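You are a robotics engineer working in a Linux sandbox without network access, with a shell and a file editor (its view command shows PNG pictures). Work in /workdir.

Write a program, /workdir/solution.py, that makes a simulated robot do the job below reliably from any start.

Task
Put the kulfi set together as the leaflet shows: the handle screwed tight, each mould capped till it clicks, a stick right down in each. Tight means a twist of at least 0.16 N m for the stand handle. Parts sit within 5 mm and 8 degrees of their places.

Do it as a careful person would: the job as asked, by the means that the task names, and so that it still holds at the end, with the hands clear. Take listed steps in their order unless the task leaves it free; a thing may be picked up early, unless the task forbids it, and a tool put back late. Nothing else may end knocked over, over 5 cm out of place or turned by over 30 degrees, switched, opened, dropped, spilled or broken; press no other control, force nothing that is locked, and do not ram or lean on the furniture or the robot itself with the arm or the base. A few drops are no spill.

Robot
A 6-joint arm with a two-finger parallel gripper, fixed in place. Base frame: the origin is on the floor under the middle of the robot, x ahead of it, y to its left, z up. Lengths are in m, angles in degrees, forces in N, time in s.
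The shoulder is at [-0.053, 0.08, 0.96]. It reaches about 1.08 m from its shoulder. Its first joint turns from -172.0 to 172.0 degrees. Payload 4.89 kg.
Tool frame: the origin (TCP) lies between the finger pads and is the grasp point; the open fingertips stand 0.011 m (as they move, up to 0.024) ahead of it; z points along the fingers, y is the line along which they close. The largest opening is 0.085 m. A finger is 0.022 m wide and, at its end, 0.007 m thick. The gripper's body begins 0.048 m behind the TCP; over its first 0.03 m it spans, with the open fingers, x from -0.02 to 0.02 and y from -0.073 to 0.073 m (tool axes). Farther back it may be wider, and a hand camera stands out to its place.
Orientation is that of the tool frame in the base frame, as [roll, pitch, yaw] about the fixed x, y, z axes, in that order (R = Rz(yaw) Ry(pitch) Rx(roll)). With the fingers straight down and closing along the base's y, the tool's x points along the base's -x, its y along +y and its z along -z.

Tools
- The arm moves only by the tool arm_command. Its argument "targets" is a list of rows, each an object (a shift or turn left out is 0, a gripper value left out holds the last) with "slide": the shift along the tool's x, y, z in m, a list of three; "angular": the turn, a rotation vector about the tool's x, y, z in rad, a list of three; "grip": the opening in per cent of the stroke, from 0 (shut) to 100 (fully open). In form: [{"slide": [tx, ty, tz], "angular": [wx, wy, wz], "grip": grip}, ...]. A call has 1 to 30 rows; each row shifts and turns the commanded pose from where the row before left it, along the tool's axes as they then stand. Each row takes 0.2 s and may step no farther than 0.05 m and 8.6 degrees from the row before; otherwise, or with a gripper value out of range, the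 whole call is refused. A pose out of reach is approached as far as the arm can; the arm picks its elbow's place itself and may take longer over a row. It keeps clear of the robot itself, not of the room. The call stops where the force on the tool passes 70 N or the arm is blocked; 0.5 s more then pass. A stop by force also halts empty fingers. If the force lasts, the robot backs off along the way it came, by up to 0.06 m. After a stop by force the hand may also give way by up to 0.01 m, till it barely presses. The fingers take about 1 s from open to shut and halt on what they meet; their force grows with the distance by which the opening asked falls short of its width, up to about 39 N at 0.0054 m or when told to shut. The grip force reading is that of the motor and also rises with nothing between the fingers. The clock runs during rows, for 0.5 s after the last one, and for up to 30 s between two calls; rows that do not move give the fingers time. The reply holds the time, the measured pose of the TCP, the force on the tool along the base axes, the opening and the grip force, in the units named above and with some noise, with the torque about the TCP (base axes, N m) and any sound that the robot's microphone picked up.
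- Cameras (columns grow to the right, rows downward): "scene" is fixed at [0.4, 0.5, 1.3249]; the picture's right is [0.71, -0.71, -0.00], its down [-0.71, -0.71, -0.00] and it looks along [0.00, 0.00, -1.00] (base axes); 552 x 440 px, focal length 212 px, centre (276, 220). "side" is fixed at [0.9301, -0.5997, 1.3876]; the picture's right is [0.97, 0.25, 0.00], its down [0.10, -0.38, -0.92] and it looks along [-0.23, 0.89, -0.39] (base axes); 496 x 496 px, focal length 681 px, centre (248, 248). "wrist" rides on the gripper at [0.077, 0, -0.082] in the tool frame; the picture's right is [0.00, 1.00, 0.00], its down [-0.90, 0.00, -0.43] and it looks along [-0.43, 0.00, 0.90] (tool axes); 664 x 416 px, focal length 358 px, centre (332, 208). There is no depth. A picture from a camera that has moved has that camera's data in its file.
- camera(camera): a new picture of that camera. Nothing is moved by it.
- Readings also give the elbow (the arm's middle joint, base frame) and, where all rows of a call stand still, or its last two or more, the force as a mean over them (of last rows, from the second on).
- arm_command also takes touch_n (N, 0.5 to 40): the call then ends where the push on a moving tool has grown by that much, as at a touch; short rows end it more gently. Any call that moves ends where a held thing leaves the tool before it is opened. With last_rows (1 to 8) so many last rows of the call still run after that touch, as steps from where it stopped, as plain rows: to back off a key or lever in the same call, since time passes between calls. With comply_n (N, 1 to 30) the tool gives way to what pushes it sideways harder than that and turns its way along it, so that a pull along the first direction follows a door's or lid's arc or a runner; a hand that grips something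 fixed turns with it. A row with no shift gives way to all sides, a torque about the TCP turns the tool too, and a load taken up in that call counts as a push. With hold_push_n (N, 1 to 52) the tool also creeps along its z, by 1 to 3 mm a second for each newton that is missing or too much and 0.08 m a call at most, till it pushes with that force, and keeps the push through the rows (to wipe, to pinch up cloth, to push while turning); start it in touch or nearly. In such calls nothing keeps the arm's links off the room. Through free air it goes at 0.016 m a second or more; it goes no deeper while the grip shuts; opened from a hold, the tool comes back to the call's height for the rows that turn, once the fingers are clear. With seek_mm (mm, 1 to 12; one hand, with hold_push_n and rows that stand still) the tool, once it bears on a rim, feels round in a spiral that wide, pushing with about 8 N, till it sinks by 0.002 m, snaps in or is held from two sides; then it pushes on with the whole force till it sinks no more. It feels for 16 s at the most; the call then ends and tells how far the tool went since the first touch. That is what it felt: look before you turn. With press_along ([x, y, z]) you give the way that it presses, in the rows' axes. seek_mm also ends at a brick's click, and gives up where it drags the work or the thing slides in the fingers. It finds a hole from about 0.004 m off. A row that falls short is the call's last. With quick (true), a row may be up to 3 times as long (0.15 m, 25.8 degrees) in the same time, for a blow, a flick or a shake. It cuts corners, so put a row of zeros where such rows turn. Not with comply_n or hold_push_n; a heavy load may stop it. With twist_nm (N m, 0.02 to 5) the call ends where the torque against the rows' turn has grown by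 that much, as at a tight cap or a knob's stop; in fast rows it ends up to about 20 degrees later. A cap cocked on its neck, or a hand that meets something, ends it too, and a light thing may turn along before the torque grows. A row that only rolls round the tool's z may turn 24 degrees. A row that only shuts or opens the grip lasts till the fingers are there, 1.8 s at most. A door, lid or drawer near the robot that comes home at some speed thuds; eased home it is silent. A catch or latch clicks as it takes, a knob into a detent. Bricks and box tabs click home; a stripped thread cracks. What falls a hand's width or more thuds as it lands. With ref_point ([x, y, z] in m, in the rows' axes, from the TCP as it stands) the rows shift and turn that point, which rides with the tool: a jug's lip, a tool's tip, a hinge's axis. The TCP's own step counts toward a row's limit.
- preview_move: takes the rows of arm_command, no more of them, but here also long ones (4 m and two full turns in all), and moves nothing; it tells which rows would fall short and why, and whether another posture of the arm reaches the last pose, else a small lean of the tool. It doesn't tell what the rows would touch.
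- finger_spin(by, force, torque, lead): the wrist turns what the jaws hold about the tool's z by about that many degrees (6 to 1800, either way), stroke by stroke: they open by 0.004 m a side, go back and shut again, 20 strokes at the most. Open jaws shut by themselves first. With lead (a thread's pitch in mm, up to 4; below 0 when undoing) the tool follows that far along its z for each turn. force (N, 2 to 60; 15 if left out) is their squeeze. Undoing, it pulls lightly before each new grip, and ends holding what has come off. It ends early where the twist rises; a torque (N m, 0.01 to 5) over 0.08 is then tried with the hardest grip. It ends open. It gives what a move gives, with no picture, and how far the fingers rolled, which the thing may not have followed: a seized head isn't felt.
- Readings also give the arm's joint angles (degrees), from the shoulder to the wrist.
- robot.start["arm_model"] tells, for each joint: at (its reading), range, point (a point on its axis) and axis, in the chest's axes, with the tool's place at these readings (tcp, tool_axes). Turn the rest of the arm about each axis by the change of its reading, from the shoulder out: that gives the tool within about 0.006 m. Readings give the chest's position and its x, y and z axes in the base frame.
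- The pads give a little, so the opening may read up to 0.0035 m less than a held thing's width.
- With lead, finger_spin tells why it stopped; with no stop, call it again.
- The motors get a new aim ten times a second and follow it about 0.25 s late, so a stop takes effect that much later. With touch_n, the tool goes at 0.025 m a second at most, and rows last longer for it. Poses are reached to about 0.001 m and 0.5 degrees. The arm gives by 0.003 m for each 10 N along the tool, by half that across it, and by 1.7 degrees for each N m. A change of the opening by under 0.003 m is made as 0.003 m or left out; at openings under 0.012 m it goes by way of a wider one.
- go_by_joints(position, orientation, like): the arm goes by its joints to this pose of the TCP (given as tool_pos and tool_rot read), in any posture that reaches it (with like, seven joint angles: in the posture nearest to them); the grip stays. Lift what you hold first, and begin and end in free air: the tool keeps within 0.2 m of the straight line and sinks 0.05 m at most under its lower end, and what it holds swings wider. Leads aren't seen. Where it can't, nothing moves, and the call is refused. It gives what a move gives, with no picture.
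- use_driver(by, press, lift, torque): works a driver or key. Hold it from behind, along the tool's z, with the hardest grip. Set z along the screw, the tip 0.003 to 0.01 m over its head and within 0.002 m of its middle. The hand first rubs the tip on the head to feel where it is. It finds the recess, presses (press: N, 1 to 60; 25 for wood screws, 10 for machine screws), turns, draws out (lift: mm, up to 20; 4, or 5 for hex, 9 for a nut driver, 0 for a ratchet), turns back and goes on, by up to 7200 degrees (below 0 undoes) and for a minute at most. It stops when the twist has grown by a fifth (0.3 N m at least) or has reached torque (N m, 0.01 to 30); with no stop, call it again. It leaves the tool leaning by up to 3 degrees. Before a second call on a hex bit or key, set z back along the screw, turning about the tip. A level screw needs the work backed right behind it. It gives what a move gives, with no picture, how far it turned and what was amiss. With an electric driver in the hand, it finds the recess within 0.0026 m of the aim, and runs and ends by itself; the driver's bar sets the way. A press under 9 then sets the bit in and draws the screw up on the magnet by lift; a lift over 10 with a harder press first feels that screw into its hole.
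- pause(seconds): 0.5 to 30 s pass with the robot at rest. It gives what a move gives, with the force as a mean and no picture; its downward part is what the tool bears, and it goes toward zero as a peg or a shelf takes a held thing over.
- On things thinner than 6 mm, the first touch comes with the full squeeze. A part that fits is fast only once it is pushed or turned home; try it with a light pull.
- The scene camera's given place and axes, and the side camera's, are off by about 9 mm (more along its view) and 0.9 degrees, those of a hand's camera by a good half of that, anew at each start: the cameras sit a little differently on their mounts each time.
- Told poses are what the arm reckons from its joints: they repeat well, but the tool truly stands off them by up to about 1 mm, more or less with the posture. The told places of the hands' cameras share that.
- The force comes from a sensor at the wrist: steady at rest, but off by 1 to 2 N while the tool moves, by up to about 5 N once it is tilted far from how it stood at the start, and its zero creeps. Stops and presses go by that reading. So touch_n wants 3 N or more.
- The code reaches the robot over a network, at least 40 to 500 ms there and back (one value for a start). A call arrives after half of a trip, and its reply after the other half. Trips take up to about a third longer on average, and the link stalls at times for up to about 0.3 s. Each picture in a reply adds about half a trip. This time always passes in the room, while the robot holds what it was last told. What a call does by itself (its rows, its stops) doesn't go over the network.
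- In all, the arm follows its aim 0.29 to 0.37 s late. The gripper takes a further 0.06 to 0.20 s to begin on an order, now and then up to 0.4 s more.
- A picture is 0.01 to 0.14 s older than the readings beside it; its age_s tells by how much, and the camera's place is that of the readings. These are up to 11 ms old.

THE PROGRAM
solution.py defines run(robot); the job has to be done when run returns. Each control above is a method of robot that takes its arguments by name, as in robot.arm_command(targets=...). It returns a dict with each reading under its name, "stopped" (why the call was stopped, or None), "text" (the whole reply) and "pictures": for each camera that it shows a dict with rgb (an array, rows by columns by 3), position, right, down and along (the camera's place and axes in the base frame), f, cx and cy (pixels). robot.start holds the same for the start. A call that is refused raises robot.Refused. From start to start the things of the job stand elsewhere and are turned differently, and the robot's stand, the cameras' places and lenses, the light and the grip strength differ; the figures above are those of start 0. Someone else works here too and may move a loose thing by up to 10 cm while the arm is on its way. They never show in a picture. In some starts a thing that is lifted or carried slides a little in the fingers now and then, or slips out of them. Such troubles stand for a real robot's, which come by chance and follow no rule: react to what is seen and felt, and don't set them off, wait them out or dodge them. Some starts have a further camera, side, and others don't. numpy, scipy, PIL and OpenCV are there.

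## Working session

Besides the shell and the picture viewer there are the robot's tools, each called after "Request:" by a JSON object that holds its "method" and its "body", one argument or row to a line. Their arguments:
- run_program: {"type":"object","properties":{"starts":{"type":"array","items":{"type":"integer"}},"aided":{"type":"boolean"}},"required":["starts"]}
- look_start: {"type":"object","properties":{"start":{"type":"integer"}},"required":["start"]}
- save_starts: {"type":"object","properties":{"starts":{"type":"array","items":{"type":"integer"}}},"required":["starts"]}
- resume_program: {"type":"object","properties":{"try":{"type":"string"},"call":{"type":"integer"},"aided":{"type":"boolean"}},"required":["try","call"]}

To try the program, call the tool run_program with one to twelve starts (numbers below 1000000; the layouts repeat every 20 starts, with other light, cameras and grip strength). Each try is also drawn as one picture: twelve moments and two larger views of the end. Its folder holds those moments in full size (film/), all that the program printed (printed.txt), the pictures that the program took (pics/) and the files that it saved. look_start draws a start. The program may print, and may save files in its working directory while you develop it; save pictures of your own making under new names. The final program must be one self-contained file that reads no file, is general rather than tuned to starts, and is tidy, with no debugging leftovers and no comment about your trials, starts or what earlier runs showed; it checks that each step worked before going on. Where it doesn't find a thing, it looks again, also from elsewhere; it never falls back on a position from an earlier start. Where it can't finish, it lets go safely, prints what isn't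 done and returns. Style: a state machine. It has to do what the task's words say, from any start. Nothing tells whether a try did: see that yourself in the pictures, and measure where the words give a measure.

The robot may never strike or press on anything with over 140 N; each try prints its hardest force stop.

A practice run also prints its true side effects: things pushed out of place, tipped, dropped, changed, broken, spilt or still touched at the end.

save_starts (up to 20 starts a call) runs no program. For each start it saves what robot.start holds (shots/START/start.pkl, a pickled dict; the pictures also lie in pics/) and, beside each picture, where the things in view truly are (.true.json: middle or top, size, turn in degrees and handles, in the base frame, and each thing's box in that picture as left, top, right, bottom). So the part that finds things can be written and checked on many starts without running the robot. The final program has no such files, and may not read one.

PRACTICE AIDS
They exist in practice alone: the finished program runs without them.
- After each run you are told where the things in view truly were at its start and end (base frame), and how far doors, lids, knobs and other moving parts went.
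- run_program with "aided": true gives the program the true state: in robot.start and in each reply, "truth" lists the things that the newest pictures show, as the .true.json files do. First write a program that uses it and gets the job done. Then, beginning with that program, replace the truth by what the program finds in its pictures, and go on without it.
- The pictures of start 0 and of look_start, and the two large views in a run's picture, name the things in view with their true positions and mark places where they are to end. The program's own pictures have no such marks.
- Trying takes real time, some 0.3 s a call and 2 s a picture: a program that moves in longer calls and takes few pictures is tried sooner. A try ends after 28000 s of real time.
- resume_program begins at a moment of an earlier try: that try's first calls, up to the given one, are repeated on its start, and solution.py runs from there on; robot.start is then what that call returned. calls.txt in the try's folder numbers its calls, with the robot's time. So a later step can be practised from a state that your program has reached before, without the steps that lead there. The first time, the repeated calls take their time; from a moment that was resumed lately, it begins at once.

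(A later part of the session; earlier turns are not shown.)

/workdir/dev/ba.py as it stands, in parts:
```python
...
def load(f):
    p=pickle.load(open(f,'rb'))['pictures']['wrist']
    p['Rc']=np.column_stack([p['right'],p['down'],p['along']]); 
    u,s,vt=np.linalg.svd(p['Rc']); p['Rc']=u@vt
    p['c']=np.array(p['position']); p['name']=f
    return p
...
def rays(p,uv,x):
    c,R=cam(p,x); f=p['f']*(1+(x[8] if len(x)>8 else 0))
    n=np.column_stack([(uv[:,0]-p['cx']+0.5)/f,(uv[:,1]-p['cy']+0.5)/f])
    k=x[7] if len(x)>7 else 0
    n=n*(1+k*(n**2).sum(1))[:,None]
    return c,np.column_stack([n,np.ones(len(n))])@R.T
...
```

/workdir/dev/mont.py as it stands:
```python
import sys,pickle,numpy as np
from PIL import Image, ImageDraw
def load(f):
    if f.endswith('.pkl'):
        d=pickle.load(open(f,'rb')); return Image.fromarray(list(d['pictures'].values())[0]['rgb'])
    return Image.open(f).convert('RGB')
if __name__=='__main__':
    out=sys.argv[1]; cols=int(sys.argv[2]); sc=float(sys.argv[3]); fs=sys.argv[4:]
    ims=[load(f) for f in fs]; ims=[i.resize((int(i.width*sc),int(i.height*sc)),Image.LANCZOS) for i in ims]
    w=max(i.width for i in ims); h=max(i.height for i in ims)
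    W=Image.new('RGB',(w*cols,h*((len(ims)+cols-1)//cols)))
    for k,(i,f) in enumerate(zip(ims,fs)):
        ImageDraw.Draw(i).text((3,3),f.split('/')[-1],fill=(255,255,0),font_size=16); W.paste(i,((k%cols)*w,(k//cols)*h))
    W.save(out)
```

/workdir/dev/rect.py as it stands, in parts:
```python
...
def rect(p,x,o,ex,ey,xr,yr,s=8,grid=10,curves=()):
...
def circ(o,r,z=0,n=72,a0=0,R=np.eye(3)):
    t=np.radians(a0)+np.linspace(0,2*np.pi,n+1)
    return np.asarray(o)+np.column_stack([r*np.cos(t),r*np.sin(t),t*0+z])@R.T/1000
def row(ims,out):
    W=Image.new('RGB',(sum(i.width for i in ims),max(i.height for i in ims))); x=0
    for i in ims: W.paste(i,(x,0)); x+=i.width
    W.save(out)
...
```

View /workdir/v/a.png

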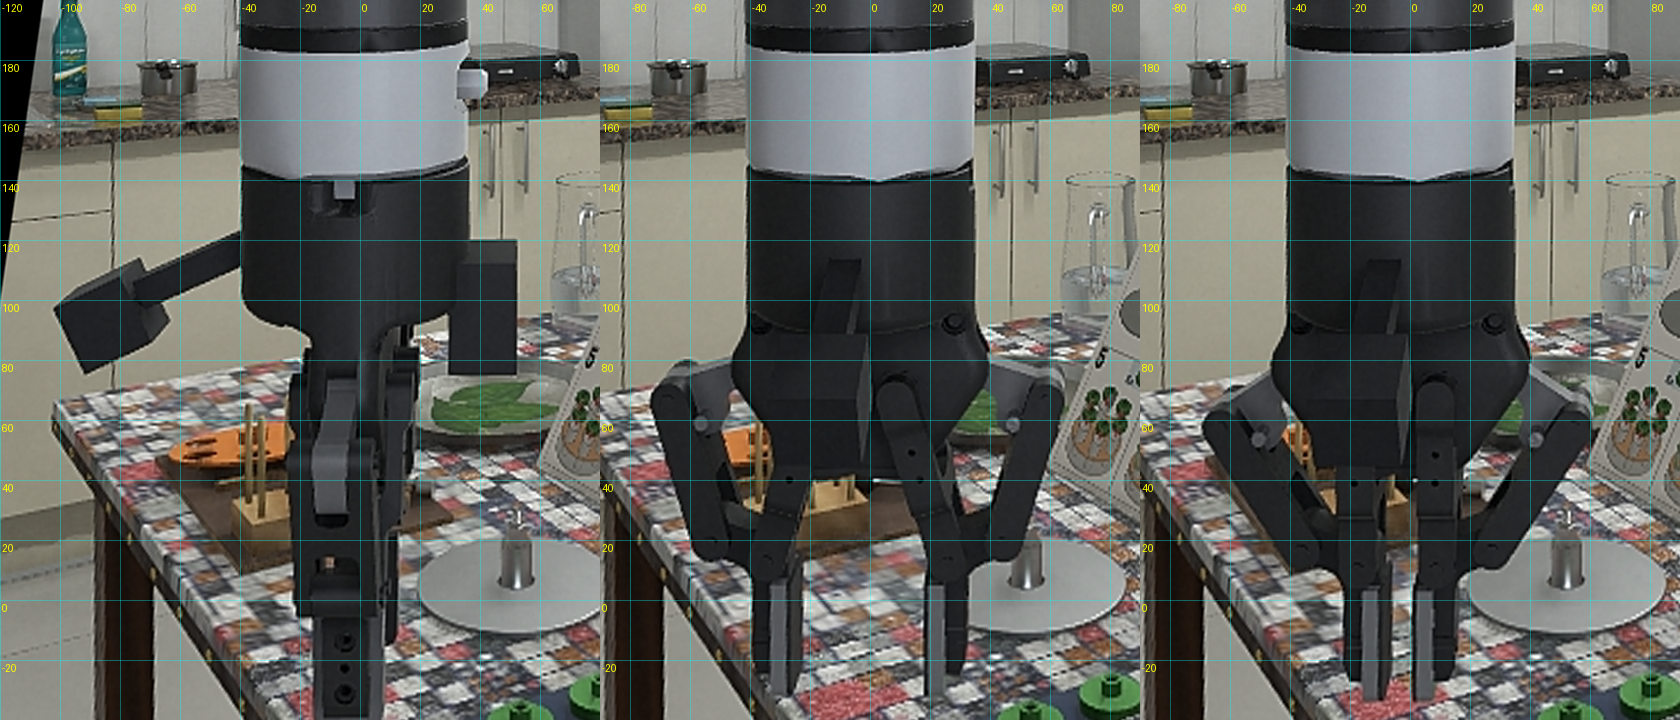

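```bash
cd /workdir/dev && cat > m4.py <<'EOF'
from rect import *
from scipy.ndimage import map_coordinates
D='../runs/003_start0/'; x=np.load(D+'x.npy'); L=lambda n:load(D+n+'.pkl'); L2=lambda n:load('../runs/002_start0/'+n+'.pkl')
P=[L2('plate_near'),L2('plate_far'),L2('handle_far'),L('h0')]
pts=[]
for p in P:
    im=p['rgb'].astype(float); f=(im[...,0]-im[...,2])/(im.sum(2)+20)
    hsv=cv2.cvtColor(p['rgb'],cv2.COLOR_RGB2HSV)
    m=((hsv[...,0]<20)&(hsv[...,1]>110)&(hsv[...,2]>120)).astype(np.uint8)
    n,lab,st,_=cv2.connectedComponentsWithStats(m); k=1+np.argmax(st[1:,4])
    cs,h=cv2.findContours((lab==k).astype(np.uint8),cv2.RETR_CCOMP,cv2.CHAIN_APPROX_NONE)
    q=np.vstack([c[:,0] for c in cs if len(c)>60]).astype(float); q=q[(q[:,1]>2)]
    pts.append(q)
def model(y):
    R=Rot.from_rotvec([y[3],y[4],0]).as_matrix()@Rot.from_euler('z',y[5]).as_matrix(); return y[:3],R
def res(y):
    o,R=model(y); out=[]
    for p,q in zip(P,pts):
        c,d=rays(p,q,x); X=(c+d*(((o-c)@R[:,2])/(d@R[:,2]))[:,None]-o)@R*1000
        a=np.radians(60)*np.arange(6); H=np.column_stack([np.cos(a),np.sin(a)])*y[7]
        dh=np.linalg.norm(X[:,None,:2]-H,axis=2).min(1)-y[8]; do=np.linalg.norm(X[:,:2],axis=1)-y[6]
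        out.append(np.where(abs(dh)<abs(do),dh,do))
    return np.concatenate(out)
best=None
for a in range(0,60,10):
    r=least_squares(res,[0.22,0.87,0.78,-.12,-.12,np.radians(a),90,62,17],loss='cauchy',f_scale=1,x_scale=[.001]*3+[.01]*3+[1]*3)
    if best is None or r.cost<best.cost: best=r
y=best.x; print(y[:3],np.degrees(y[3:6]),y[6:],np.median(abs(best.fun)))
o,R=model(y)
cv=[circ(o,y[6],0,R=R),circ(o,y[6],-4,R=R),circ(o,15,0,R=R),circ(o,15,14,R=R),circ(o,8.6/.866,14,6,30,R=R)]+[circ(o+R@[y[7]/1000*np.cos(a),y[7]/1000*np.sin(a),0],y[8],0,R=R) for a in np.radians(np.arange(6)*60)]
row([rect(P[0],x,o,R[:,0],R[:,1],(-95,95),(-95,95),s=4,grid=0,curves=cv),rect(P[0],x,o+R[:,2]*.014,R[:,0],R[:,1],(-25,25),(-25,25),s=9,grid=5,curves=cv),rect(P[2],x,o+R[:,2]*.014,R[:,0],R[:,1],(-25,25),(-25,25),s=9,grid=5,curves=cv)],'../v/a.png')
EOF
python3 m4.py
```

```text
[0.22088489 0.8692285  0.77955941] [-6.92133349 -6.7883747  -3.77909743] [90.91819877 65.92099846 18.4709966 ] 0.27366592510581
```

View /workdir/v/a.png

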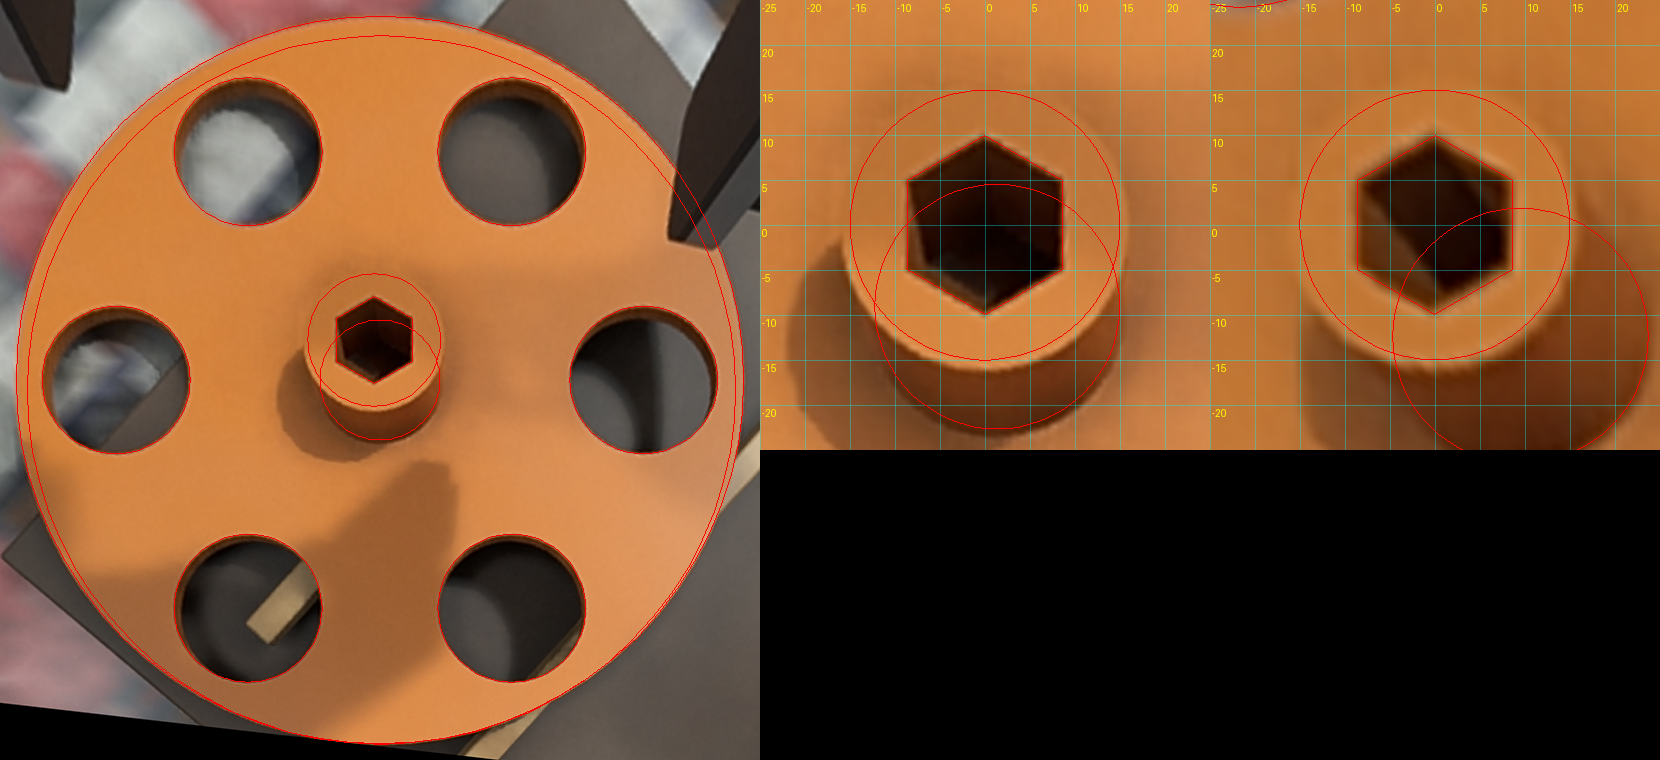

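```bash
cd /workdir/dev && cat > base1.py <<'EOF'
import numpy as np, time, os, pickle
from scipy.spatial.transform import Rotation as Rot
UP=np.array([0,0,1.])
def rpy2R(r): return Rot.from_euler('xyz', r, degrees=True).as_matrix()
def unit(v):
    v=np.asarray(v,float); return v/np.linalg.norm(v)
def frame(z, xhint):
    z=unit(z); x=unit(np.asarray(xhint,float)-z*np.dot(xhint,z)); return np.column_stack([x,np.cross(z,x),z])
def Rz(a): return Rot.from_euler('z',a,degrees=True).as_matrix()
def rad(p): return unit([p[0]-0.06,p[1],0])
class Arm:
    def __init__(s, robot):
        s.r=robot; s.last=robot.start; s.grip=100. if robot.start['grasp_force']<5 and robot.start['finger_gap']>.08 else (0. if robot.start['grasp_force']>5 else robot.start['finger_gap']/.00085); s.sync()
    def sync(s):
        s.p=np.array(s.last['tool_pos'],float); s.R=rpy2R(s.last['tool_rot'])
    @property
    def m(s): return np.array(s.last['tool_pos'],float)
    def rows(s,p,R,step=0.045,ang=8.0):
        d=np.asarray(p)-s.p; w=Rot.from_matrix(s.R.T@R).as_rotvec()
        n=max(1,int(np.ceil(max(np.linalg.norm(d)/step,np.degrees(np.linalg.norm(w))/ang))))
        out=[];Rc=s.R.copy()
        for i in range(n):
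            out.append(dict(slide=(Rc.T@d/n).tolist(),angular=(w/n).tolist(),grip=s.grip))
            Rc=Rc@Rot.from_rotvec(w/n).as_matrix()
        return out
    def show(s,tag):
        r=s.last
        extra={k:v for k,v in r.items() if k not in('stopped','text','time','tool_pos','tool_rot','wrist_force','moment','finger_gap','grasp_force','joint angles','elbow',"joints allow a turn about the tool's z of",'chest position','chest axes','truth','pictures')}
        print(tag,r['tool_pos'],'e',np.round((s.m-s.p)*1000,1),round(np.degrees(Rot.from_matrix(s.R.T@rpy2R(r['tool_rot'])).magnitude()),1),'F',r['wrist_force'],'M',r['moment'],'g',r['finger_gap'],r['grasp_force'],'j6',r['joint angles'][6],'t',r['time'],r['stopped'],extra or '')
    def move(s,p,R=None,step=0.045,ang=8.0,tail=1,tag='move',**kw):
        R=s.R if R is None else R
        rows=s.rows(p,R,step,ang)+[dict(grip=s.grip)]*tail
        for i in range(0,len(rows),30):
            s.last=s.r.arm_command(targets=rows[i:i+30],**kw)
            if s.last['stopped']: break
        s.p=np.array(p,float); s.R=R; s.show(tag)
        if s.last['stopped'] or 'hold_push_n' in kw or 'comply_n' in kw: s.sync()
        return s.last
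    def by(s,d,**k): return s.move(s.p+d,**k)
    def setgrip(s,mm,n=1):
        s.grip=float(min(100,mm/.85)); s.last=s.r.arm_command(targets=[dict(grip=s.grip)]*n); s.show('grip%g'%mm)
        return s.last
    def pic(s,name,cam='wrist'):
        r=s.r.camera(camera=cam); d=dict(r); d['arm']=dict(s.last)
        pickle.dump(d,open(f'{name}.pkl','wb'))
        return r
    def truth(s,name):
        T=[t for t in s.last['truth'] if t['name']==name]
        return T
CAM=np.array([0.077,0,-0.082]); AL=unit([-0.43,0,0.903])
def lookpose(target,dist,zdir,xhint):
    R=frame(zdir,xhint); c=np.asarray(target)-R@AL*dist
    return c-R@CAM,R
EOF
cat > e5.py <<'EOF'
def run(robot):
    a=Arm(robot)
    def tr(n):
        for t in a.truth(n): print('    ',t['name'],t['centre'],t['yaw'],t['tilt'])
    D=lambda p:frame(-UP,-rad(p))
    # fingertip extension
    q=np.array([0.42,0.46,0.95]); a.move(q,D(q))
    for g in (85,60,45,32,16,5):
        a.setgrip(g); a.move([*q[:2],0.792]); a.move([*q[:2],0.765],step=0.001,touch_n=3,tag='touch'); a.last=robot.pause(seconds=0.5); a.show('rest'); a.move([*q[:2],0.80])
    a.move(q); a.setgrip(48)
    P=np.array(a.truth('mould plate')[0]['centre']); R=D(P)
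    a.move([0.3,0.6,0.98]); a.move([*(P-0.04*rad(P))[:2],0.95],R); a.move([*P[:2],0.85]); a.pic('p0')
    a.move([*P[:2],0.8075],step=0.01); a.setgrip(0); a.pic('p1')
    a.by([0,0,0.04],step=0.01); a.pic('p2'); tr('mould plate')
    a.move([*(P-0.03*rad(P))[:2],0.95]); 
    S=np.array(a.truth('kulfi stand')[0]['centre'])
    a.move([*S[:2],0.95],Rz(-27)@R); a.pic('p3'); tr('mould plate'); tr('kulfi stand')
    S=np.array(a.truth('kulfi stand')[0]['centre'])
    a.move([*S[:2],0.868]); a.pic('p4'); tr('mould plate')
    a.move([*S[:2],0.825],step=0.002,touch_n=5,tag='down'); a.pic('p5'); tr('mould plate'); tr('kulfi stand')
    a.setgrip(48); a.by([0,0,0.1]); a.pic('p6'); tr('mould plate')
    H=np.array(a.truth('stand handle')[0]['centre'])
    a.move([*S[:2],0.96]); a.move([*H[:2],0.96],D(H)); a.pic('h0')
    a.move([*H[:2],0.868],step=0.02); a.setgrip(0); a.pic('h1'); a.move([*H[:2],1.0]); a.pic('h2'); tr('stand handle')
    S=np.array(a.truth('kulfi stand')[0]['centre'])
    a.move([*S[:2],1.0],D(S)); a.move([*S[:2],0.94]); a.pic('h3'); tr('stand handle')
    a.move([*S[:2],0.915],step=0.002,touch_n=5,tag='down'); a.pic('h4'); tr('stand handle'); tr('kulfi stand')
    for k in range(6):
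        a.last=robot.finger_spin(by=720,force=15,torque=0.25,lead=1.25); a.show('spin'); print(a.last['text'][:300].split('time:')[0]); tr('stand handle'); tr('kulfi stand')
        if a.last['stopped']: break
    a.pic('h5')
EOF
cat base1.py e5.py > ../solution.py
```

```text
(no output)
```

Request:
{"method": "run_program", "body": {
  "starts": [4],
  "aided": true
}}

```text
start 4: the program ran to its end; ended at 198 s after 69 calls; force stops 0; side effects: none; picture: runs/006_start4/film.png
truly, at the start (base frame, m): kulfi stand middle [0.385, 0.591, 0.796], turned 13.0 degrees; mould plate middle [0.167, 0.881, 0.787], turned -80.0 degrees; kulfi mould middle [0.544, 0.287, 0.805], turned -48.0 degrees; bamboo stick middle [0.154, 0.669, 0.83], turned -46.0 degrees; kulfi mould middle [0.598, 0.335, 0.805], turned -48.0 degrees; bamboo stick middle [0.183, 0.696, 0.83], turned -46.0 degrees; kulfi mould middle [0.661, 0.404, 0.805], turned -27.0 degrees; bamboo stick middle [0.212, 0.724, 0.83], turned -46.0 degrees; kulfi mould middle [0.567, 0.225, 0.805], turned -28.0 degrees; bamboo stick middle [0.18, 0.641, 0.83], turned -46.0 degrees; kulfi mould middle [0.741, 0.26, 0.777], turned -122.0 degrees; bamboo stick middle [0.209, 0.669, 0.83], turned -46.0 degrees; kulfi mould middle [0.732, 0.332, 0.805], turned 59.0 degrees; bamboo stick middle [0.238, 0.696, 0.83], turned -46.0 degrees; stand handle middle [0.282, 0.764, 0.818], turned -46.0 degrees; mould cap middle [0.445, 0.397, 0.779], turned -48.0 degrees
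truly, at the end (base frame, m): kulfi stand middle [0.385, 0.591, 0.796], turned 13.0 degrees; mould plate middle [0.385, 0.591, 0.811], turned -107.0 degrees; kulfi mould middle [0.544, 0.287, 0.805], turned -48.0 degrees; bamboo stick middle [0.154, 0.669, 0.83], turned -46.0 degrees; kulfi mould middle [0.598, 0.335, 0.805], turned -48.0 degrees; bamboo stick middle [0.183, 0.696, 0.83], turned -46.0 degrees; kulfi mould middle [0.661, 0.404, 0.805], turned -27.0 degrees; bamboo stick middle [0.212, 0.724, 0.83], turned -46.0 degrees; kulfi mould middle [0.567, 0.225, 0.805], turned -28.0 degrees; bamboo stick middle [0.18, 0.641, 0.83], turned -46.0 degrees; kulfi mould middle [0.738, 0.256, 0.777], turned -122.0 degrees; bamboo stick middle [0.209, 0.669, 0.83], turned -46.0 degrees; kulfi mould middle [0.732, 0.332, 0.805], turned 59.0 degrees; bamboo stick middle [0.238, 0.696, 0.83], turned -46.0 degrees; stand handle middle [0.385, 0.591, 0.87], turned -56.0 degrees; mould cap middle [0.445, 0.397, 0.779], turned -48.0 degrees
0 0
move [0.3844, 0.5907, 0.9598] e [-0.6 -0.3 -0.2] 0.0 F [-0.2, 0.6, -1.0] M [-0.09, -0.04, -0.01] g 0.048 0.1 j6 -6.4 t 71.2 None 
move [0.2818, 0.764, 0.9597] e [-0.2  0.  -0.3] 0.3 F [-0.2, 0.3, 0.4] M [-0.05, -0.03, 0.0] g 0.048 0.1 j6 -9.4 t 73.1 None 
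move [0.2823, 0.7642, 0.8674] e [ 0.3  0.2 -0.6] 0.4 F [0.2, 0.3, 0.2] M [-0.06, 0.03, 0.02] g 0.048 0.0 j6 -9.4 t 75.0 None 
grip0 [0.2821, 0.7642, 0.8673] e [ 0.1  0.2 -0.7] 0.4 F [-0.1, 0.1, -0.2] M [-0.03, -0.01, 0.02] g 0.0276 35.3 j6 -9.4 t 76.4 None {'mean force': [-0.08, 0.6, -0.03]}
move [0.282, 0.764, 0.9997] e [ 0.   0.  -0.3] 0.4 F [-0.3, 0.3, -1.3] M [-0.05, -0.05, -0.01] g 0.0276 35.9 j6 -9.4 t 77.9 None 
     stand handle [0.282, 0.764, 0.95] -46.0 0
move [0.3846, 0.5908, 1.0001] e [-0.4 -0.2  0.1] 0.4 F [-0.1, 0.6, -0.8] M [-0.1, 0.0, 0.0] g 0.0276 36.4 j6 -11.2 t 79.8 None 
move [0.3836, 0.5903, 0.9396] e [-1.4 -0.7 -0.4] 0.3 F [-0.3, -0.2, -0.5] M [0.0, -0.04, 0.0] g 0.0276 35.5 j6 -11.2 t 81.1 None 
     stand handle [0.384, 0.59, 0.89] -59.0 0
down [0.3848, 0.5914, 0.9247] e [-0.2  0.4  9.7] 0.2 F [1.3, 3.1, -1.3] M [0.0, 0.03, 0.0] g 0.0276 35.8 j6 -11.2 t 83.7 stopped in row 10: the force on the tool changed by as much as was asked; the commanded pose now lies on the row's line, as far along as the tool got {'stopped in row 10': "the force on the tool changed by as much as was asked; the commanded pose now lies on the row's line, as far along as the tool got"}
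     stand handle [0.385, 0.591, 0.875] -59.0 0
     kulfi stand [0.385, 0.591, 0.796] 13.0 0
spin [0.3848, 0.5918, 0.9219] e [ 0.   0.4 -2.8] 0.5 F [-0.2, -0.2, -0.6] M [0.02, -0.03, 0.0] g 0.0416 0.0 j6 -11.1 t 134.1 None {'mean force': [-0.19, -0.45, -0.67], 'fingers rolled': 720.0, 'strokes': 6}

     stand handle [0.385, 0.591, 0.873] -60.0 0
     kulfi stand [0.385, 0.591, 0.796] 13.0 0
spin [0.3839, 0.5916, 0.9193] e [-0.9  0.2 -5.4] 1.3 F [-0.3, 0.2, -0.8] M [-0.03, -0.03, 0.0] g 0.0416 0.1 j6 -11.1 t 185.8 None {'mean force': [-0.18, 0.13, -0.82], 'fingers rolled': 720.0, 'strokes': 6}

     stand handle [0.385, 0.591, 0.87] -58.0 0
     kulfi stand [0.385, 0.591, 0.796] 13.0 0
spin [0.384, 0.5914, 0.9189] e [-0.8  0.  -5.8] 2.8 F [-0.5, 0.1, 0.5] M [-0.03, -0.06, 0.02] g 0.0416 0.1 j6 -8.2 t 198.3 the twist at the wrist rose to the torque asked for {'mean force': [-0.47, 0.03, -0.04], 'fingers rolled': 1.0, 'strokes': 2}

     stand handle [0.385, 0.591, 0.87] -56.0 0
     kulfi stand [0.385, 0.591, 0.796] 13.0 0
```

```bash
cd /workdir/runs/006_start4; cat printed.txt | cut -c1-330; python3 ../../dev/mont.py ../../v/a.png 3 0.8 p[0-6].pkl h[0-5].pkl
```

```text
move [0.4194, 0.4603, 0.9498] e [-0.6  0.3 -0.2] 0.3 F [0.0, 0.0, 0.3] M [-0.01, -0.01, 0.01] g 0.0852 0.0 j6 -13.2 t 2.2 None 
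grip85 [0.4196, 0.4601, 0.95] e [-0.4  0.1  0. ] 0.3 F [0.3, 0.1, 0.5] M [-0.03, 0.02, 0.01] g 0.0852 0.0 j6 -13.2 t 3.1 None {'mean force': [-0.01, 0.08, 0.28]}
move [0.42, 0.46, 0.7912] e [ 0.   0.  -0.8] 0.1 F [-0.6, -0.1, 0.2] M [0.01, -0.11, 0.0] g 0.0852 0.0 j6 -13.3 t 4.7 None 
touch [0.4201, 0.46, 0.779] e [ 0.1  0.  14. ] 0.0 F [-0.5, -0.1, 1.3] M [0.0, -0.06, 0.02] g 0.0852 0.1 j6 -13.3 t 8.6 stopped in row 17: the force on the tool changed by as much as was asked; the commanded pose now lies on the row's line, as far along as the tool got {'stopped in row 17': "the force on the tool changed by as m
rest [0.4201, 0.46, 0.779] e [0. 0. 0.] 0.0 F [-0.2, 0.3, 1.1] M [-0.05, 0.0, 0.01] g 0.0852 0.8 j6 -13.3 t 9.6 None {'mean force': [-0.2, 0.37, 0.84]}
move [0.42, 0.4601, 0.7997] e [ 0.   0.1 -0.3] 0.1 F [0.7, 0.2, 0.4] M [-0.04, 0.09, 0.0] g 0.0852 0.1 j6 -13.3 t 10.7 None 
grip60 [0.4194, 0.4596, 0.7994] e [-0.6 -0.4 -0.6] 0.1 F [0.9, 0.0, 0.2] M [-0.01, 0.13, 0.0] g 0.0604 0.0 j6 -13.3 t 12.1 None {'mean force': [0.46, 0.13, 0.17]}
move [0.4196, 0.4599, 0.792] e [-0.4 -0.1  0. ] 0.1 F [0.4, 0.1, 0.7] M [0.01, 0.06, 0.02] g 0.0604 0.0 j6 -13.3 t 13.1 None 
touch [0.4194, 0.4601, 0.787] e [-0.6  0.1 22. ] 0.0 F [-0.3, -0.3, 0.3] M [0.03, -0.03, 0.02] g 0.0604 0.1 j6 -13.3 t 15.1 stopped in row 7: the force on the tool changed by as much as was asked; the commanded pose now lies on the row's line, as far along as the tool got {'stopped in row 7': "the force on the tool changed by as
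rest [0.4195, 0.4601, 0.787] e [0.1 0.  0. ] 0.1 F [-0.3, -0.1, -0.2] M [0.0, -0.05, 0.02] g 0.0604 0.1 j6 -13.3 t 16.2 None {'mean force': [-0.42, -0.13, -0.03]}
move [0.4205, 0.459, 0.8002] e [ 0.5 -1.   0.2] 0.1 F [-0.1, 0.1, -0.4] M [0.0, -0.02, 0.0] g 0.0604 0.1 j6 -13.4 t 17.2 None 
grip45 [0.4205, 0.459, 0.8002] e [ 0.5 -1.   0.2] 0.1 F [0.0, 0.1, -0.3] M [0.0, 0.0, -0.01] g 0.0452 0.1 j6 -13.4 t 18.4 None {'mean force': [0.07, 0.19, -0.69]}
move [0.4206, 0.4594, 0.7918] e [ 0.6 -0.6 -0.2] 0.1 F [-0.1, 0.2, 0.3] M [-0.04, -0.02, 0.02] g 0.0452 0.1 j6 -13.4 t 19.5 None 
touch [0.4207, 0.4594, 0.7898] e [ 0.7 -0.6 24.8] 0.1 F [-0.4, 0.0, 0.4] M [-0.01, -0.05, 0.01] g 0.0452 0.1 j6 -13.4 t 20.9 stopped in row 4: the force on the tool changed by as much as was asked; the commanded pose now lies on the row's line, as far along as the tool got {'stopped in row 4': "the force on the tool changed by a
rest [0.4208, 0.4594, 0.7898] e [0.1 0.  0. ] 0.0 F [-0.3, 0.0, -0.2] M [-0.02, -0.05, 0.01] g 0.0452 0.1 j6 -13.4 t 21.9 None {'mean force': [-0.31, 0.11, 0.16]}
move [0.42, 0.4603, 0.8] e [0.  0.3 0. ] 0.0 F [0.5, 0.5, -0.5] M [-0.08, 0.06, 0.0] g 0.0452 0.0 j6 -13.3 t 23.0 None 
grip32 [0.42, 0.4603, 0.8] e [0.  0.3 0. ] 0.0 F [0.4, 0.6, -0.4] M [-0.08, 0.03, -0.01] g 0.0324 0.0 j6 -13.3 t 24.2 None {'mean force': [0.22, 0.86, -0.51]}
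move [0.4192, 0.4598, 0.7921] e [-0.8 -0.2  0.1] 0.0 F [0.6, 0.4, 0.3] M [-0.05, 0.08, 0.02] g 0.0324 0.1 j6 -13.3 t 25.2 None 
touch [0.4195, 0.46, 0.7858] e [-0.5  0.  20.8] 0.0 F [0.1, 0.0, 0.1] M [-0.03, 0.01, 0.01] g 0.0324 0.0 j6 -13.3 t 27.5 stopped in row 8: the force on the tool changed by as much as was asked; the commanded pose now lies on the row's line, as far along as the tool got {'stopped in row 8': "the force on the tool changed by as mu
rest [0.4195, 0.46, 0.7858] e [0. 0. 0.] 0.0 F [-0.2, 0.0, 0.2] M [-0.01, -0.03, 0.01] g 0.0324 0.0 j6 -13.3 t 28.5 None {'mean force': [-0.02, 0.17, -0.02]}
move [0.4205, 0.4602, 0.7998] e [ 0.5  0.2 -0.2] 0.0 F [0.1, 0.4, -0.6] M [-0.07, 0.01, -0.01] g 0.0324 0.0 j6 -13.4 t 29.6 None 
grip16 [0.4205, 0.4603, 0.7997] e [ 0.5  0.3 -0.3] 0.0 F [-0.1, 0.5, -0.7] M [-0.08, -0.02, -0.01] g 0.0164 0.1 j6 -13.3 t 30.8 None {'mean force': [0.12, 0.49, -0.52]}
move [0.4203, 0.4603, 0.7923] e [0.3 0.3 0.3] 0.0 F [0.0, 0.2, 0.7] M [-0.04, 0.02, 0.01] g 0.0164 0.1 j6 -13.3 t 31.8 None 
touch [0.4199, 0.4599, 0.7844] e [-0.1 -0.1 19.4] 0.0 F [0.1, 0.6, 0.7] M [-0.12, 0.04, 0.0] g 0.0164 0.0 j6 -13.3 t 34.4 stopped in row 10: the force on the tool changed by as much as was asked; the commanded pose now lies on the row's line, as far along as the tool got {'stopped in row 10': "the force on the tool changed by as
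rest [0.4199, 0.4599, 0.7844] e [0. 0. 0.] 0.0 F [0.4, 0.8, 0.7] M [-0.13, 0.07, 0.01] g 0.0164 0.0 j6 -13.3 t 35.5 None {'mean force': [0.35, 0.97, 0.57]}
move [0.42, 0.4601, 0.8002] e [0.  0.1 0.2] 0.0 F [-0.5, -0.1, -0.2] M [0.02, -0.07, 0.0] g 0.0164 0.1 j6 -13.3 t 36.5 None 
grip5 [0.42, 0.4601, 0.8002] e [0.  0.1 0.2] 0.0 F [-0.4, -0.3, -0.4] M [0.05, -0.05, 0.0] g 0.0048 0.0 j6 -13.3 t 37.7 None {'mean force': [-0.38, -0.03, -0.4]}
move [0.4203, 0.46, 0.7916] e [ 0.3  0.  -0.4] 0.0 F [-0.4, 0.2, 1.0] M [-0.04, -0.06, 0.02] g 0.0048 0.0 j6 -13.3 t 38.8 None 
touch [0.4201, 0.4601, 0.7844] e [ 0.1  0.1 19.4] 0.0 F [-0.3, 0.8, 0.2] M [-0.14, -0.05, 0.02] g 0.0048 0.1 j6 -13.3 t 41.3 stopped in row 10: the force on the tool changed by as much as was asked; the commanded pose now lies on the row's line, as far along as the tool got {'stopped in row 10': "the force on the tool changed by
rest [0.4201, 0.4602, 0.7845] e [0.  0.1 0.1] 0.0 F [-0.4, 0.6, 0.1] M [-0.1, -0.05, 0.02] g 0.0048 0.0 j6 -13.3 t 42.4 None {'mean force': [-0.25, 0.49, 0.18]}
move [0.42, 0.4603, 0.8] e [0.  0.3 0. ] 0.0 F [0.1, 0.4, -0.6] M [-0.08, 0.01, 0.0] g 0.0048 0.1 j6 -13.3 t 43.4 None 
move [0.4203, 0.461, 0.9496] e [ 0.3  1.  -0.4] 0.0 F [-0.2, 0.5, -0.6] M [-0.08, -0.03, -0.01] g 0.0048 0.0 j6 -13.3 t 45.0 None 
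grip48 [0.4203, 0.461, 0.9496] e [ 0.3  1.  -0.4] 0.0 F [-0.1, -0.1, 0.1] M [-0.01, -0.03, -0.01] g 0.0484 0.1 j6 -13.3 t 46.5 None {'mean force': [-0.06, 0.4, -0.19]}
move [0.3002, 0.6012, 0.979] e [ 0.2  1.2 -1. ] 0.1 F [0.5, 0.4, 0.0] M [-0.05, 0.07, 0.01] g 0.0484 0.1 j6 4.3 t 48.3 None 
move [0.1626, 0.8424, 0.9484] e [ 0.4  1.1 -1.6] 0.4 F [0.1, 0.2, 0.4] M [-0.02, -0.01, 0.02] g 0.0484 0.0 j6 -9.3 t 50.7 None 
move [0.1672, 0.8818, 0.8484] e [ 0.2  0.8 -1.6] 0.4 F [-0.5, 0.1, 0.6] M [-0.02, -0.08, 0.0] g 0.0484 0.2 j6 -8.8 t 52.1 None 
move [0.1675, 0.882, 0.8065] e [ 0.5  1.  -1. ] 0.4 F [0.4, 0.0, 0.6] M [-0.03, 0.06, 0.01] g 0.0484 0.1 j6 -8.8 t 54.0 None 
grip0 [0.1675, 0.882, 0.8066] e [ 0.5  1.  -0.9] 0.4 F [0.2, -0.2, 1.2] M [-0.02, 0.06, 0.03] g 0.032 36.1 j6 -8.8 t 55.5 None {'mean force': [0.2, -0.18, 0.9]}
move [0.167, 0.8817, 0.8461] e [ 0.   0.7 -1.4] 0.4 F [0.8, -0.3, -1.9] M [0.04, 0.13, -0.02] g 0.032 35.5 j6 -8.8 t 57.4 None 
     mould plate [0.167, 0.88, 0.827] -80.0 0
move [0.1642, 0.8528, 0.9493] e [ 0.8  1.6 -0.7] 0.4 F [0.3, 0.4, -1.4] M [-0.07, 0.04, 0.01] g 0.032 35.3 j6 -9.2 t 58.9 None 
move [0.3856, 0.5915, 0.9494] e [ 0.6  0.5 -0.6] 0.2 F [-0.8, 1.0, -0.7] M [-0.17, -0.09, 0.0] g 0.032 35.9 j6 -6.4 t 61.4 None 
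     mould plate [0.385, 0.59, 0.93] -107.0 0
     kulfi stand [0.385, 0.591, 0.796] 13.0 0
move [0.3846, 0.5918, 0.8676] e [-0.4  0.8 -0.4] 0.3 F [-0.5, 0.3, -0.5] M [-0.06, -0.07, 0.0] g 0.032 35.6 j6 -6.4 t 62.7 None 
     mould plate [0.384, 0.591, 0.848] -107.0 0
down [0.3855, 0.5919, 0.8308] e [0.5 0.9 5.8] 0.2 F [0.1, 1.5, -0.1] M [-0.1, 0.05, 0.03] g 0.032 35.7 j6 -6.4 t 67.6 stopped in row 21: the force on the tool changed by as much as was asked; the commanded pose now lies on the row's line, as far along as the tool got {'stopped in row 21': "the force on the tool changed by as muc
     mould plate [0.385, 0.591, 0.811] -107.0 0
     kulfi stand [0.385, 0.591, 0.796] 13.0 0
grip48 [0.3855, 0.5919, 0.8307] e [ 0.   0.  -0.1] 0.0 F [-0.3, 0.9, 0.0] M [-0.15, -0.03, 0.03] g 0.048 0.1 j6 -6.4 t 68.7 None {'mean force': [0.15, 0.93, -0.05]}
move [0.3851, 0.5916, 0.9307] e [-0.4 -0.3 -0.1] 0.0 F [-0.9, 0.1, 0.0] M [-0.04, -0.14, -0.01] g 0.048 0.0 j6 -6.4 t 70.1 None 
     mould plate [0.385, 0.591, 0.811] -107.0 0
move [0.3844, 0.5907, 0.9598] e [-0.6 -0.3 -0.2] 0.0 F [-0.2, 0.6, -1.0] M [-0.09, -0.04, -0.01] g 0.048 0.1 j6 -6.4 t 71.2 None 
move [0.2818, 0.764, 0.9597] e [-0.2  0.  -0.3] 0.3 F [-0.2, 0.3, 0.4] M [-0.05, -0.03, 0.0] g 0.048 0.1 j6 -9.4 t 73.1 None 
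move [0.2823, 0.7642, 0.8674] e [ 0.3  0.2 -0.6] 0.4 F [0.2, 0.3, 0.2] M [-0.06, 0.03, 0.02] g 0.048 0.0 j6 -9.4 t 75.0 None 
grip0 [0.2821, 0.7642, 0.8673] e [ 0.1  0.2 -0.7] 0.4 F [-0.1, 0.1, -0.2] M [-0.03, -0.01, 0.02] g 0.0276 35.3 j6 -9.4 t 76.4 None {'mean force': [-0.08, 0.6, -0.03]}
move [0.282, 0.764, 0.9997] e [ 0.   0.  -0.3] 0.4 F [-0.3, 0.3, -1.3] M [-0.05, -0.05, -0.01] g 0.0276 35.9 j6 -9.4 t 77.9 None 
     stand handle [0.282, 0.764, 0.95] -46.0 0
move [0.3846, 0.5908, 1.0001] e [-0.4 -0.2  0.1] 0.4 F [-0.1, 0.6, -0.8] M [-0.1, 0.0, 0.0] g 0.0276 36.4 j6 -11.2 t 79.8 None 
move [0.3836, 0.5903, 0.9396] e [-1.4 -0.7 -0.4] 0.3 F [-0.3, -0.2, -0.5] M [0.0, -0.04, 0.0] g 0.0276 35.5 j6 -11.2 t 81.1 None 
     stand handle [0.384, 0.59, 0.89] -59.0 0
down [0.3848, 0.5914, 0.9247] e [-0.2  0.4  9.7] 0.2 F [1.3, 3.1, -1.3] M [0.0, 0.03, 0.0] g 0.0276 35.8 j6 -11.2 t 83.7 stopped in row 10: the force on the tool changed by as much as was asked; the commanded pose now lies on the row's line, as far along as the tool got {'stopped in row 10': "the force on the tool changed by as 
     stand handle [0.385, 0.591, 0.875] -59.0 0
     kulfi stand [0.385, 0.591, 0.796] 13.0 0
spin [0.3848, 0.5918, 0.9219] e [ 0.   0.4 -2.8] 0.5 F [-0.2, -0.2, -0.6] M [0.02, -0.03, 0.0] g 0.0416 0.0 j6 -11.1 t 134.1 None {'mean force': [-0.19, -0.45, -0.67], 'fingers rolled': 720.0, 'strokes': 6}

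     stand handle [0.385, 0.591, 0.873] -60.0 0
     kulfi stand [0.385, 0.591, 0.796] 13.0 0
spin [0.3839, 0.5916, 0.9193] e [-0.9  0.2 -5.4] 1.3 F [-0.3, 0.2, -0.8] M [-0.03, -0.03, 0.0] g 0.0416 0.1 j6 -11.1 t 185.8 None {'mean force': [-0.18, 0.13, -0.82], 'fingers rolled': 720.0, 'strokes': 6}

     stand handle [0.385, 0.591, 0.87] -58.0 0
     kulfi stand [0.385, 0.591, 0.796] 13.0 0
spin [0.384, 0.5914, 0.9189] e [-0.8  0.  -5.8] 2.8 F [-0.5, 0.1, 0.5] M [-0.03, -0.06, 0.02] g 0.0416 0.1 j6 -8.2 t 198.3 the twist at the wrist rose to the torque asked for {'mean force': [-0.47, 0.03, -0.04], 'fingers rolled': 1.0, 'strokes': 2}

     stand handle [0.385, 0.591, 0.87] -56.0 0
     kulfi stand [0.385, 0.591, 0.796] 13.0 0
```

View /workdir/v/a.png

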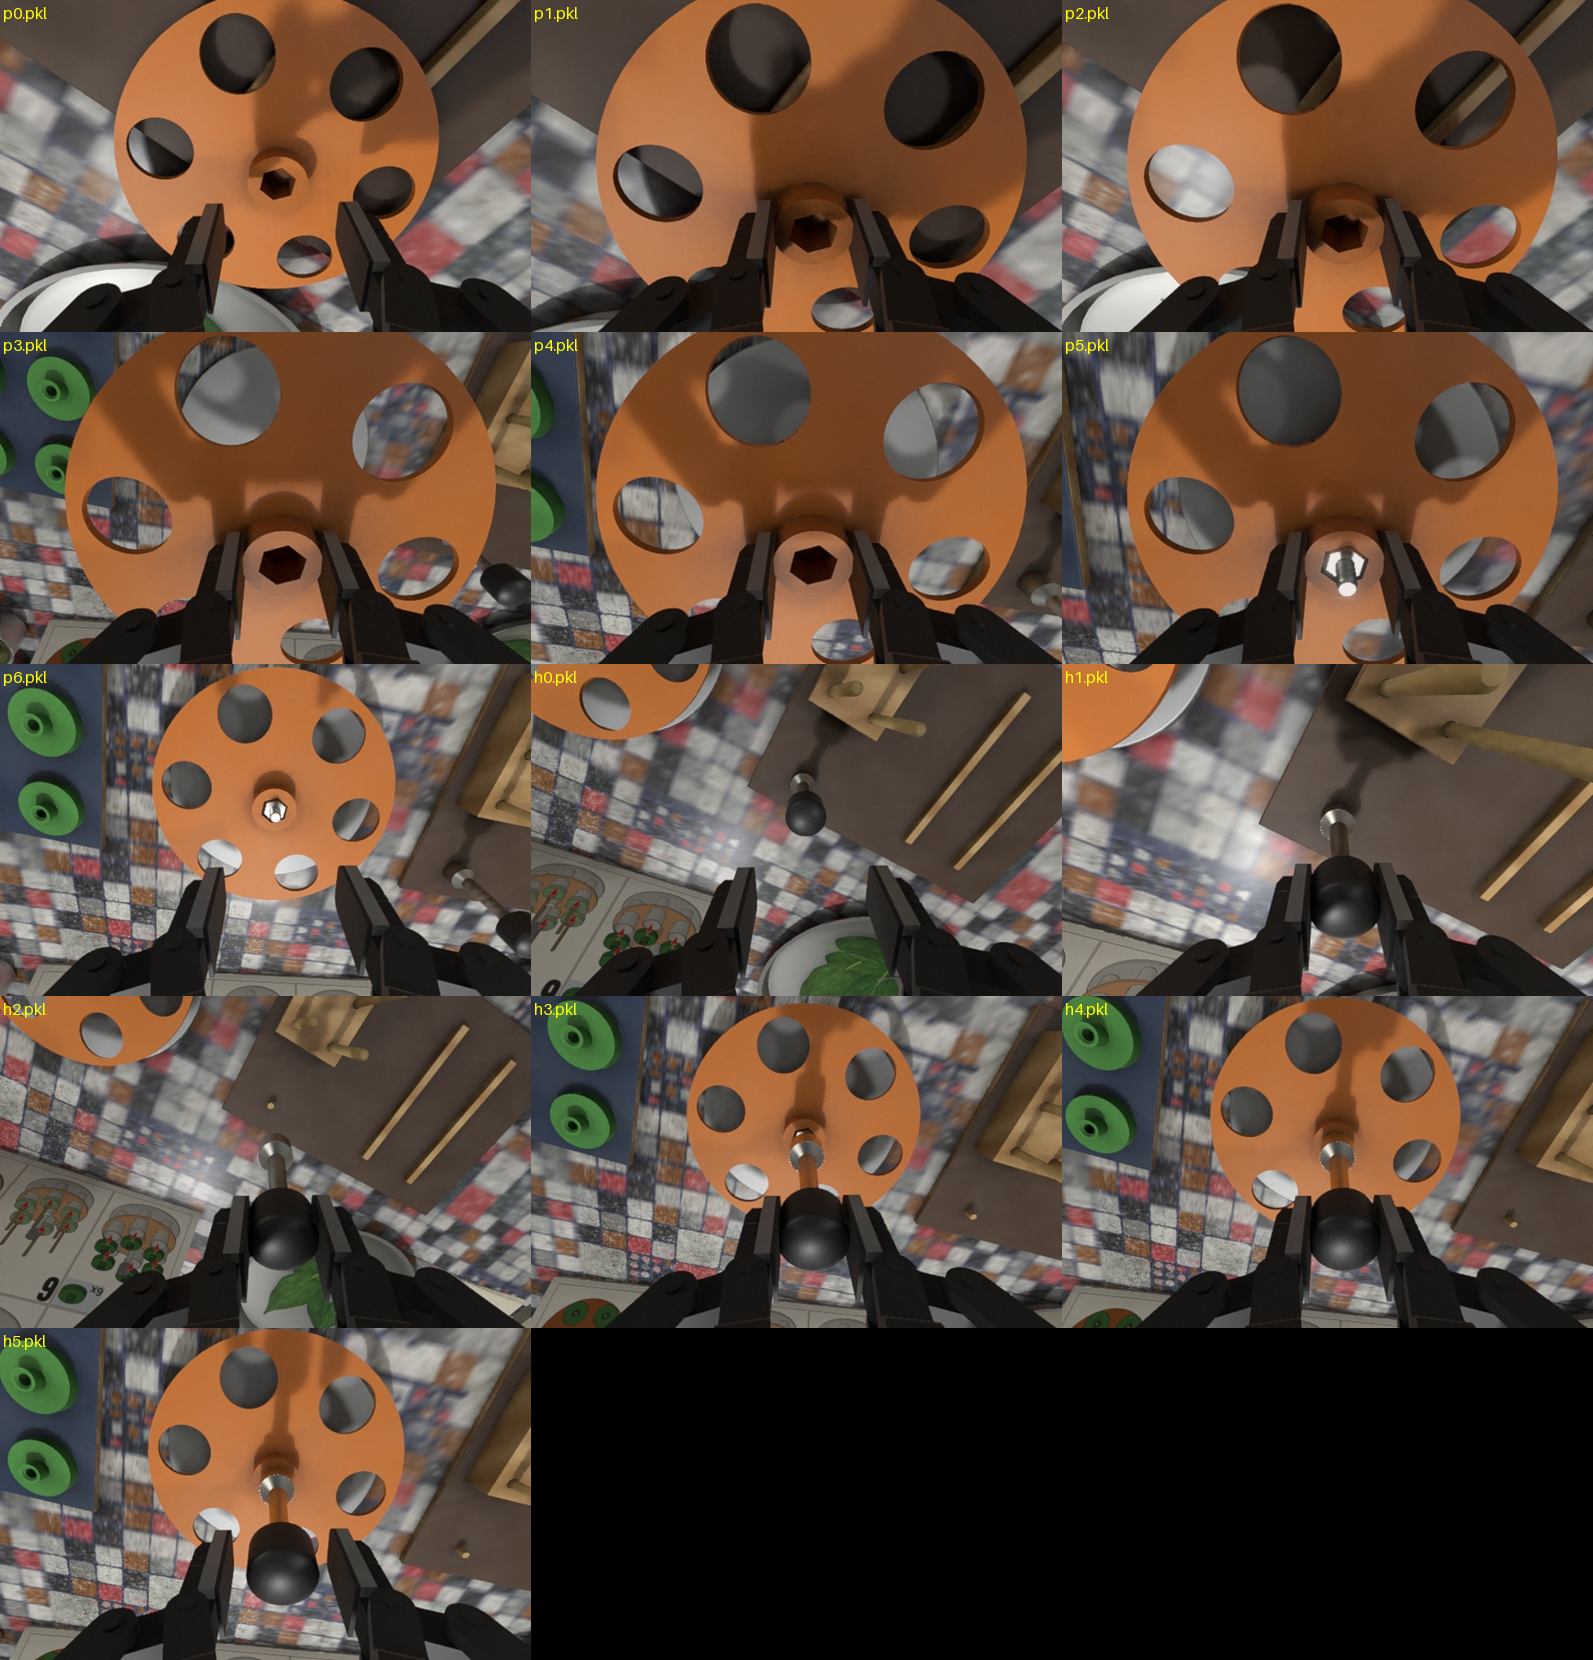

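```bash
cd /workdir/dev && sed -i "s/extra={k:v for k,v in r.items() if k not in(/extra={k:v for k,v in r.items() if not k.startswith('stopped') and k not in(/; s/r\['time'\],r\['stopped'\],extra/r['time'],(r['stopped'] or '')[:60],extra/" base1.py && cat > e6.py <<'EOF'
def run(robot):
    a=Arm(robot)
    def tr(n,near=None):
        for t in a.truth(n):
            if near is None or np.linalg.norm(np.array(t['centre'][:2])-near[:2])<0.03: print('    ',t['name'],t['centre'],t['yaw'],t['tilt'])
    D=lambda p:frame(-UP,-rad(p))
    a.move([*a.p[:2],1.0]); a.setgrip(56)
    S=np.array([0.385,0.591,0])+[0,0.0005,0]
    M=np.array([0.544,0.287]); a.move([*M,0.98],D(M)); a.move([*M,0.90]); a.pic('m0'); a.move([*M,0.850],step=0.02)
    a.setgrip(39); a.pic('m1'); a.by([0,0,0.1]); a.pic('m2'); tr('kulfi mould',M)
    h=S+0.066*np.array([np.cos(np.radians(13+240)),np.sin(np.radians(13+240)),0]); R=frame(-UP,h-S)
    a.move([*h[:2],0.96],R); a.move([*h[:2],0.90]); a.pic('m3'); tr('kulfi mould',h)
    a.move([*h[:2],0.84],step=0.003,touch_n=4,tag='down'); a.pic('m4'); tr('kulfi mould',h)
    a.setgrip(54); a.by([0,0,0.06]); a.pic('m5'); tr('kulfi mould',h)
    C=np.array([0.445,0.3975]); a.move([*a.p[:2],0.96]); a.setgrip(30); a.move([*C,0.96],D(C)); a.move([*C,0.85]); a.pic('c0')
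    a.move([*C,0.812]); a.move([*C,0.795],step=0.002,touch_n=3,tag='touch'); a.by([0,0,0.001]); a.setgrip(0); a.pic('c1'); a.by([0,0,0.1]); a.pic('c2'); tr('mould cap')
    a.move([*h[:2],0.93],R); a.move([*h[:2],0.89]); a.pic('c3'); tr('mould cap')
    a.move([*h[:2],0.86],step=0.002,touch_n=3,tag='touch'); tr('mould cap'); a.pic('c4')
    for k in range(14):
        a.by([0,0,-0.001],tag='press'); tr('mould cap'); tr('kulfi mould',h)
        if a.last['wrist_force'][2]>45 or 'click' in a.last['text']: break
    print(a.last['text'])
    a.by([0,0,-0.002],tag='press'); tr('mould cap')
    a.by([0,0,0.002+a.last['wrist_force'][2]*0.0003]); a.setgrip(30); a.by([0,0,0.05]); a.pic('c5'); tr('mould cap')
    K=np.array([0.18,0.6415]); a.move([*a.p[:2],1.0]); a.setgrip(22); a.move([*K,1.0],D(K)); a.move([*K,0.94]); a.pic('k0')
    a.move([*K,0.8975],step=0.02); a.setgrip(0); a.pic('k1')
    for k in range(4): a.by([0,0,0.008])
    a.move([*K,1.03]); a.pic('k2'); tr('bamboo stick',K)
    a.move([*h[:2],1.03],R); a.move([*h[:2],0.995]); a.pic('k3'); tr('bamboo stick',h)
    for k in range(8):
        a.move([*h[:2],0.88],step=0.004,touch_n=4,tag='touch'); tr('bamboo stick',h)
        if a.m[2]<0.905: break
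    a.pic('k4')
    for k in range(5):
        a.by([0,0,-0.001],tag='press'); tr('bamboo stick',h)
    a.by([0,0,a.last['wrist_force'][2]*0.0003]); a.setgrip(22); a.by([0,0,0.07]); a.pic('k5'); tr('bamboo stick',h)
    # carry the stand by its handle
    a.move([*a.p[:2],0.99]); a.setgrip(45); a.move([*S[:2],0.99],frame(-UP,h-S)); a.move([*S[:2],0.9225],step=0.02); a.setgrip(0); a.by([0,0,0.01],step=0.003); tr('kulfi stand')
    a.move(a.p+[-0.05,-0.05,0],Rz(-50)@a.R,step=0.01); a.by([0,0,-0.015],step=0.002,touch_n=4); tr('kulfi stand'); a.setgrip(45); a.by([0,0,0.07]); a.pic('z')
EOF
cat base1.py e6.py > ../solution.py; tail -3 ../runs/006_start4/calls.txt
```

```text
67 185.8 s finger_spin
68 198.3 s finger_spin
69 198.4 s camera
```

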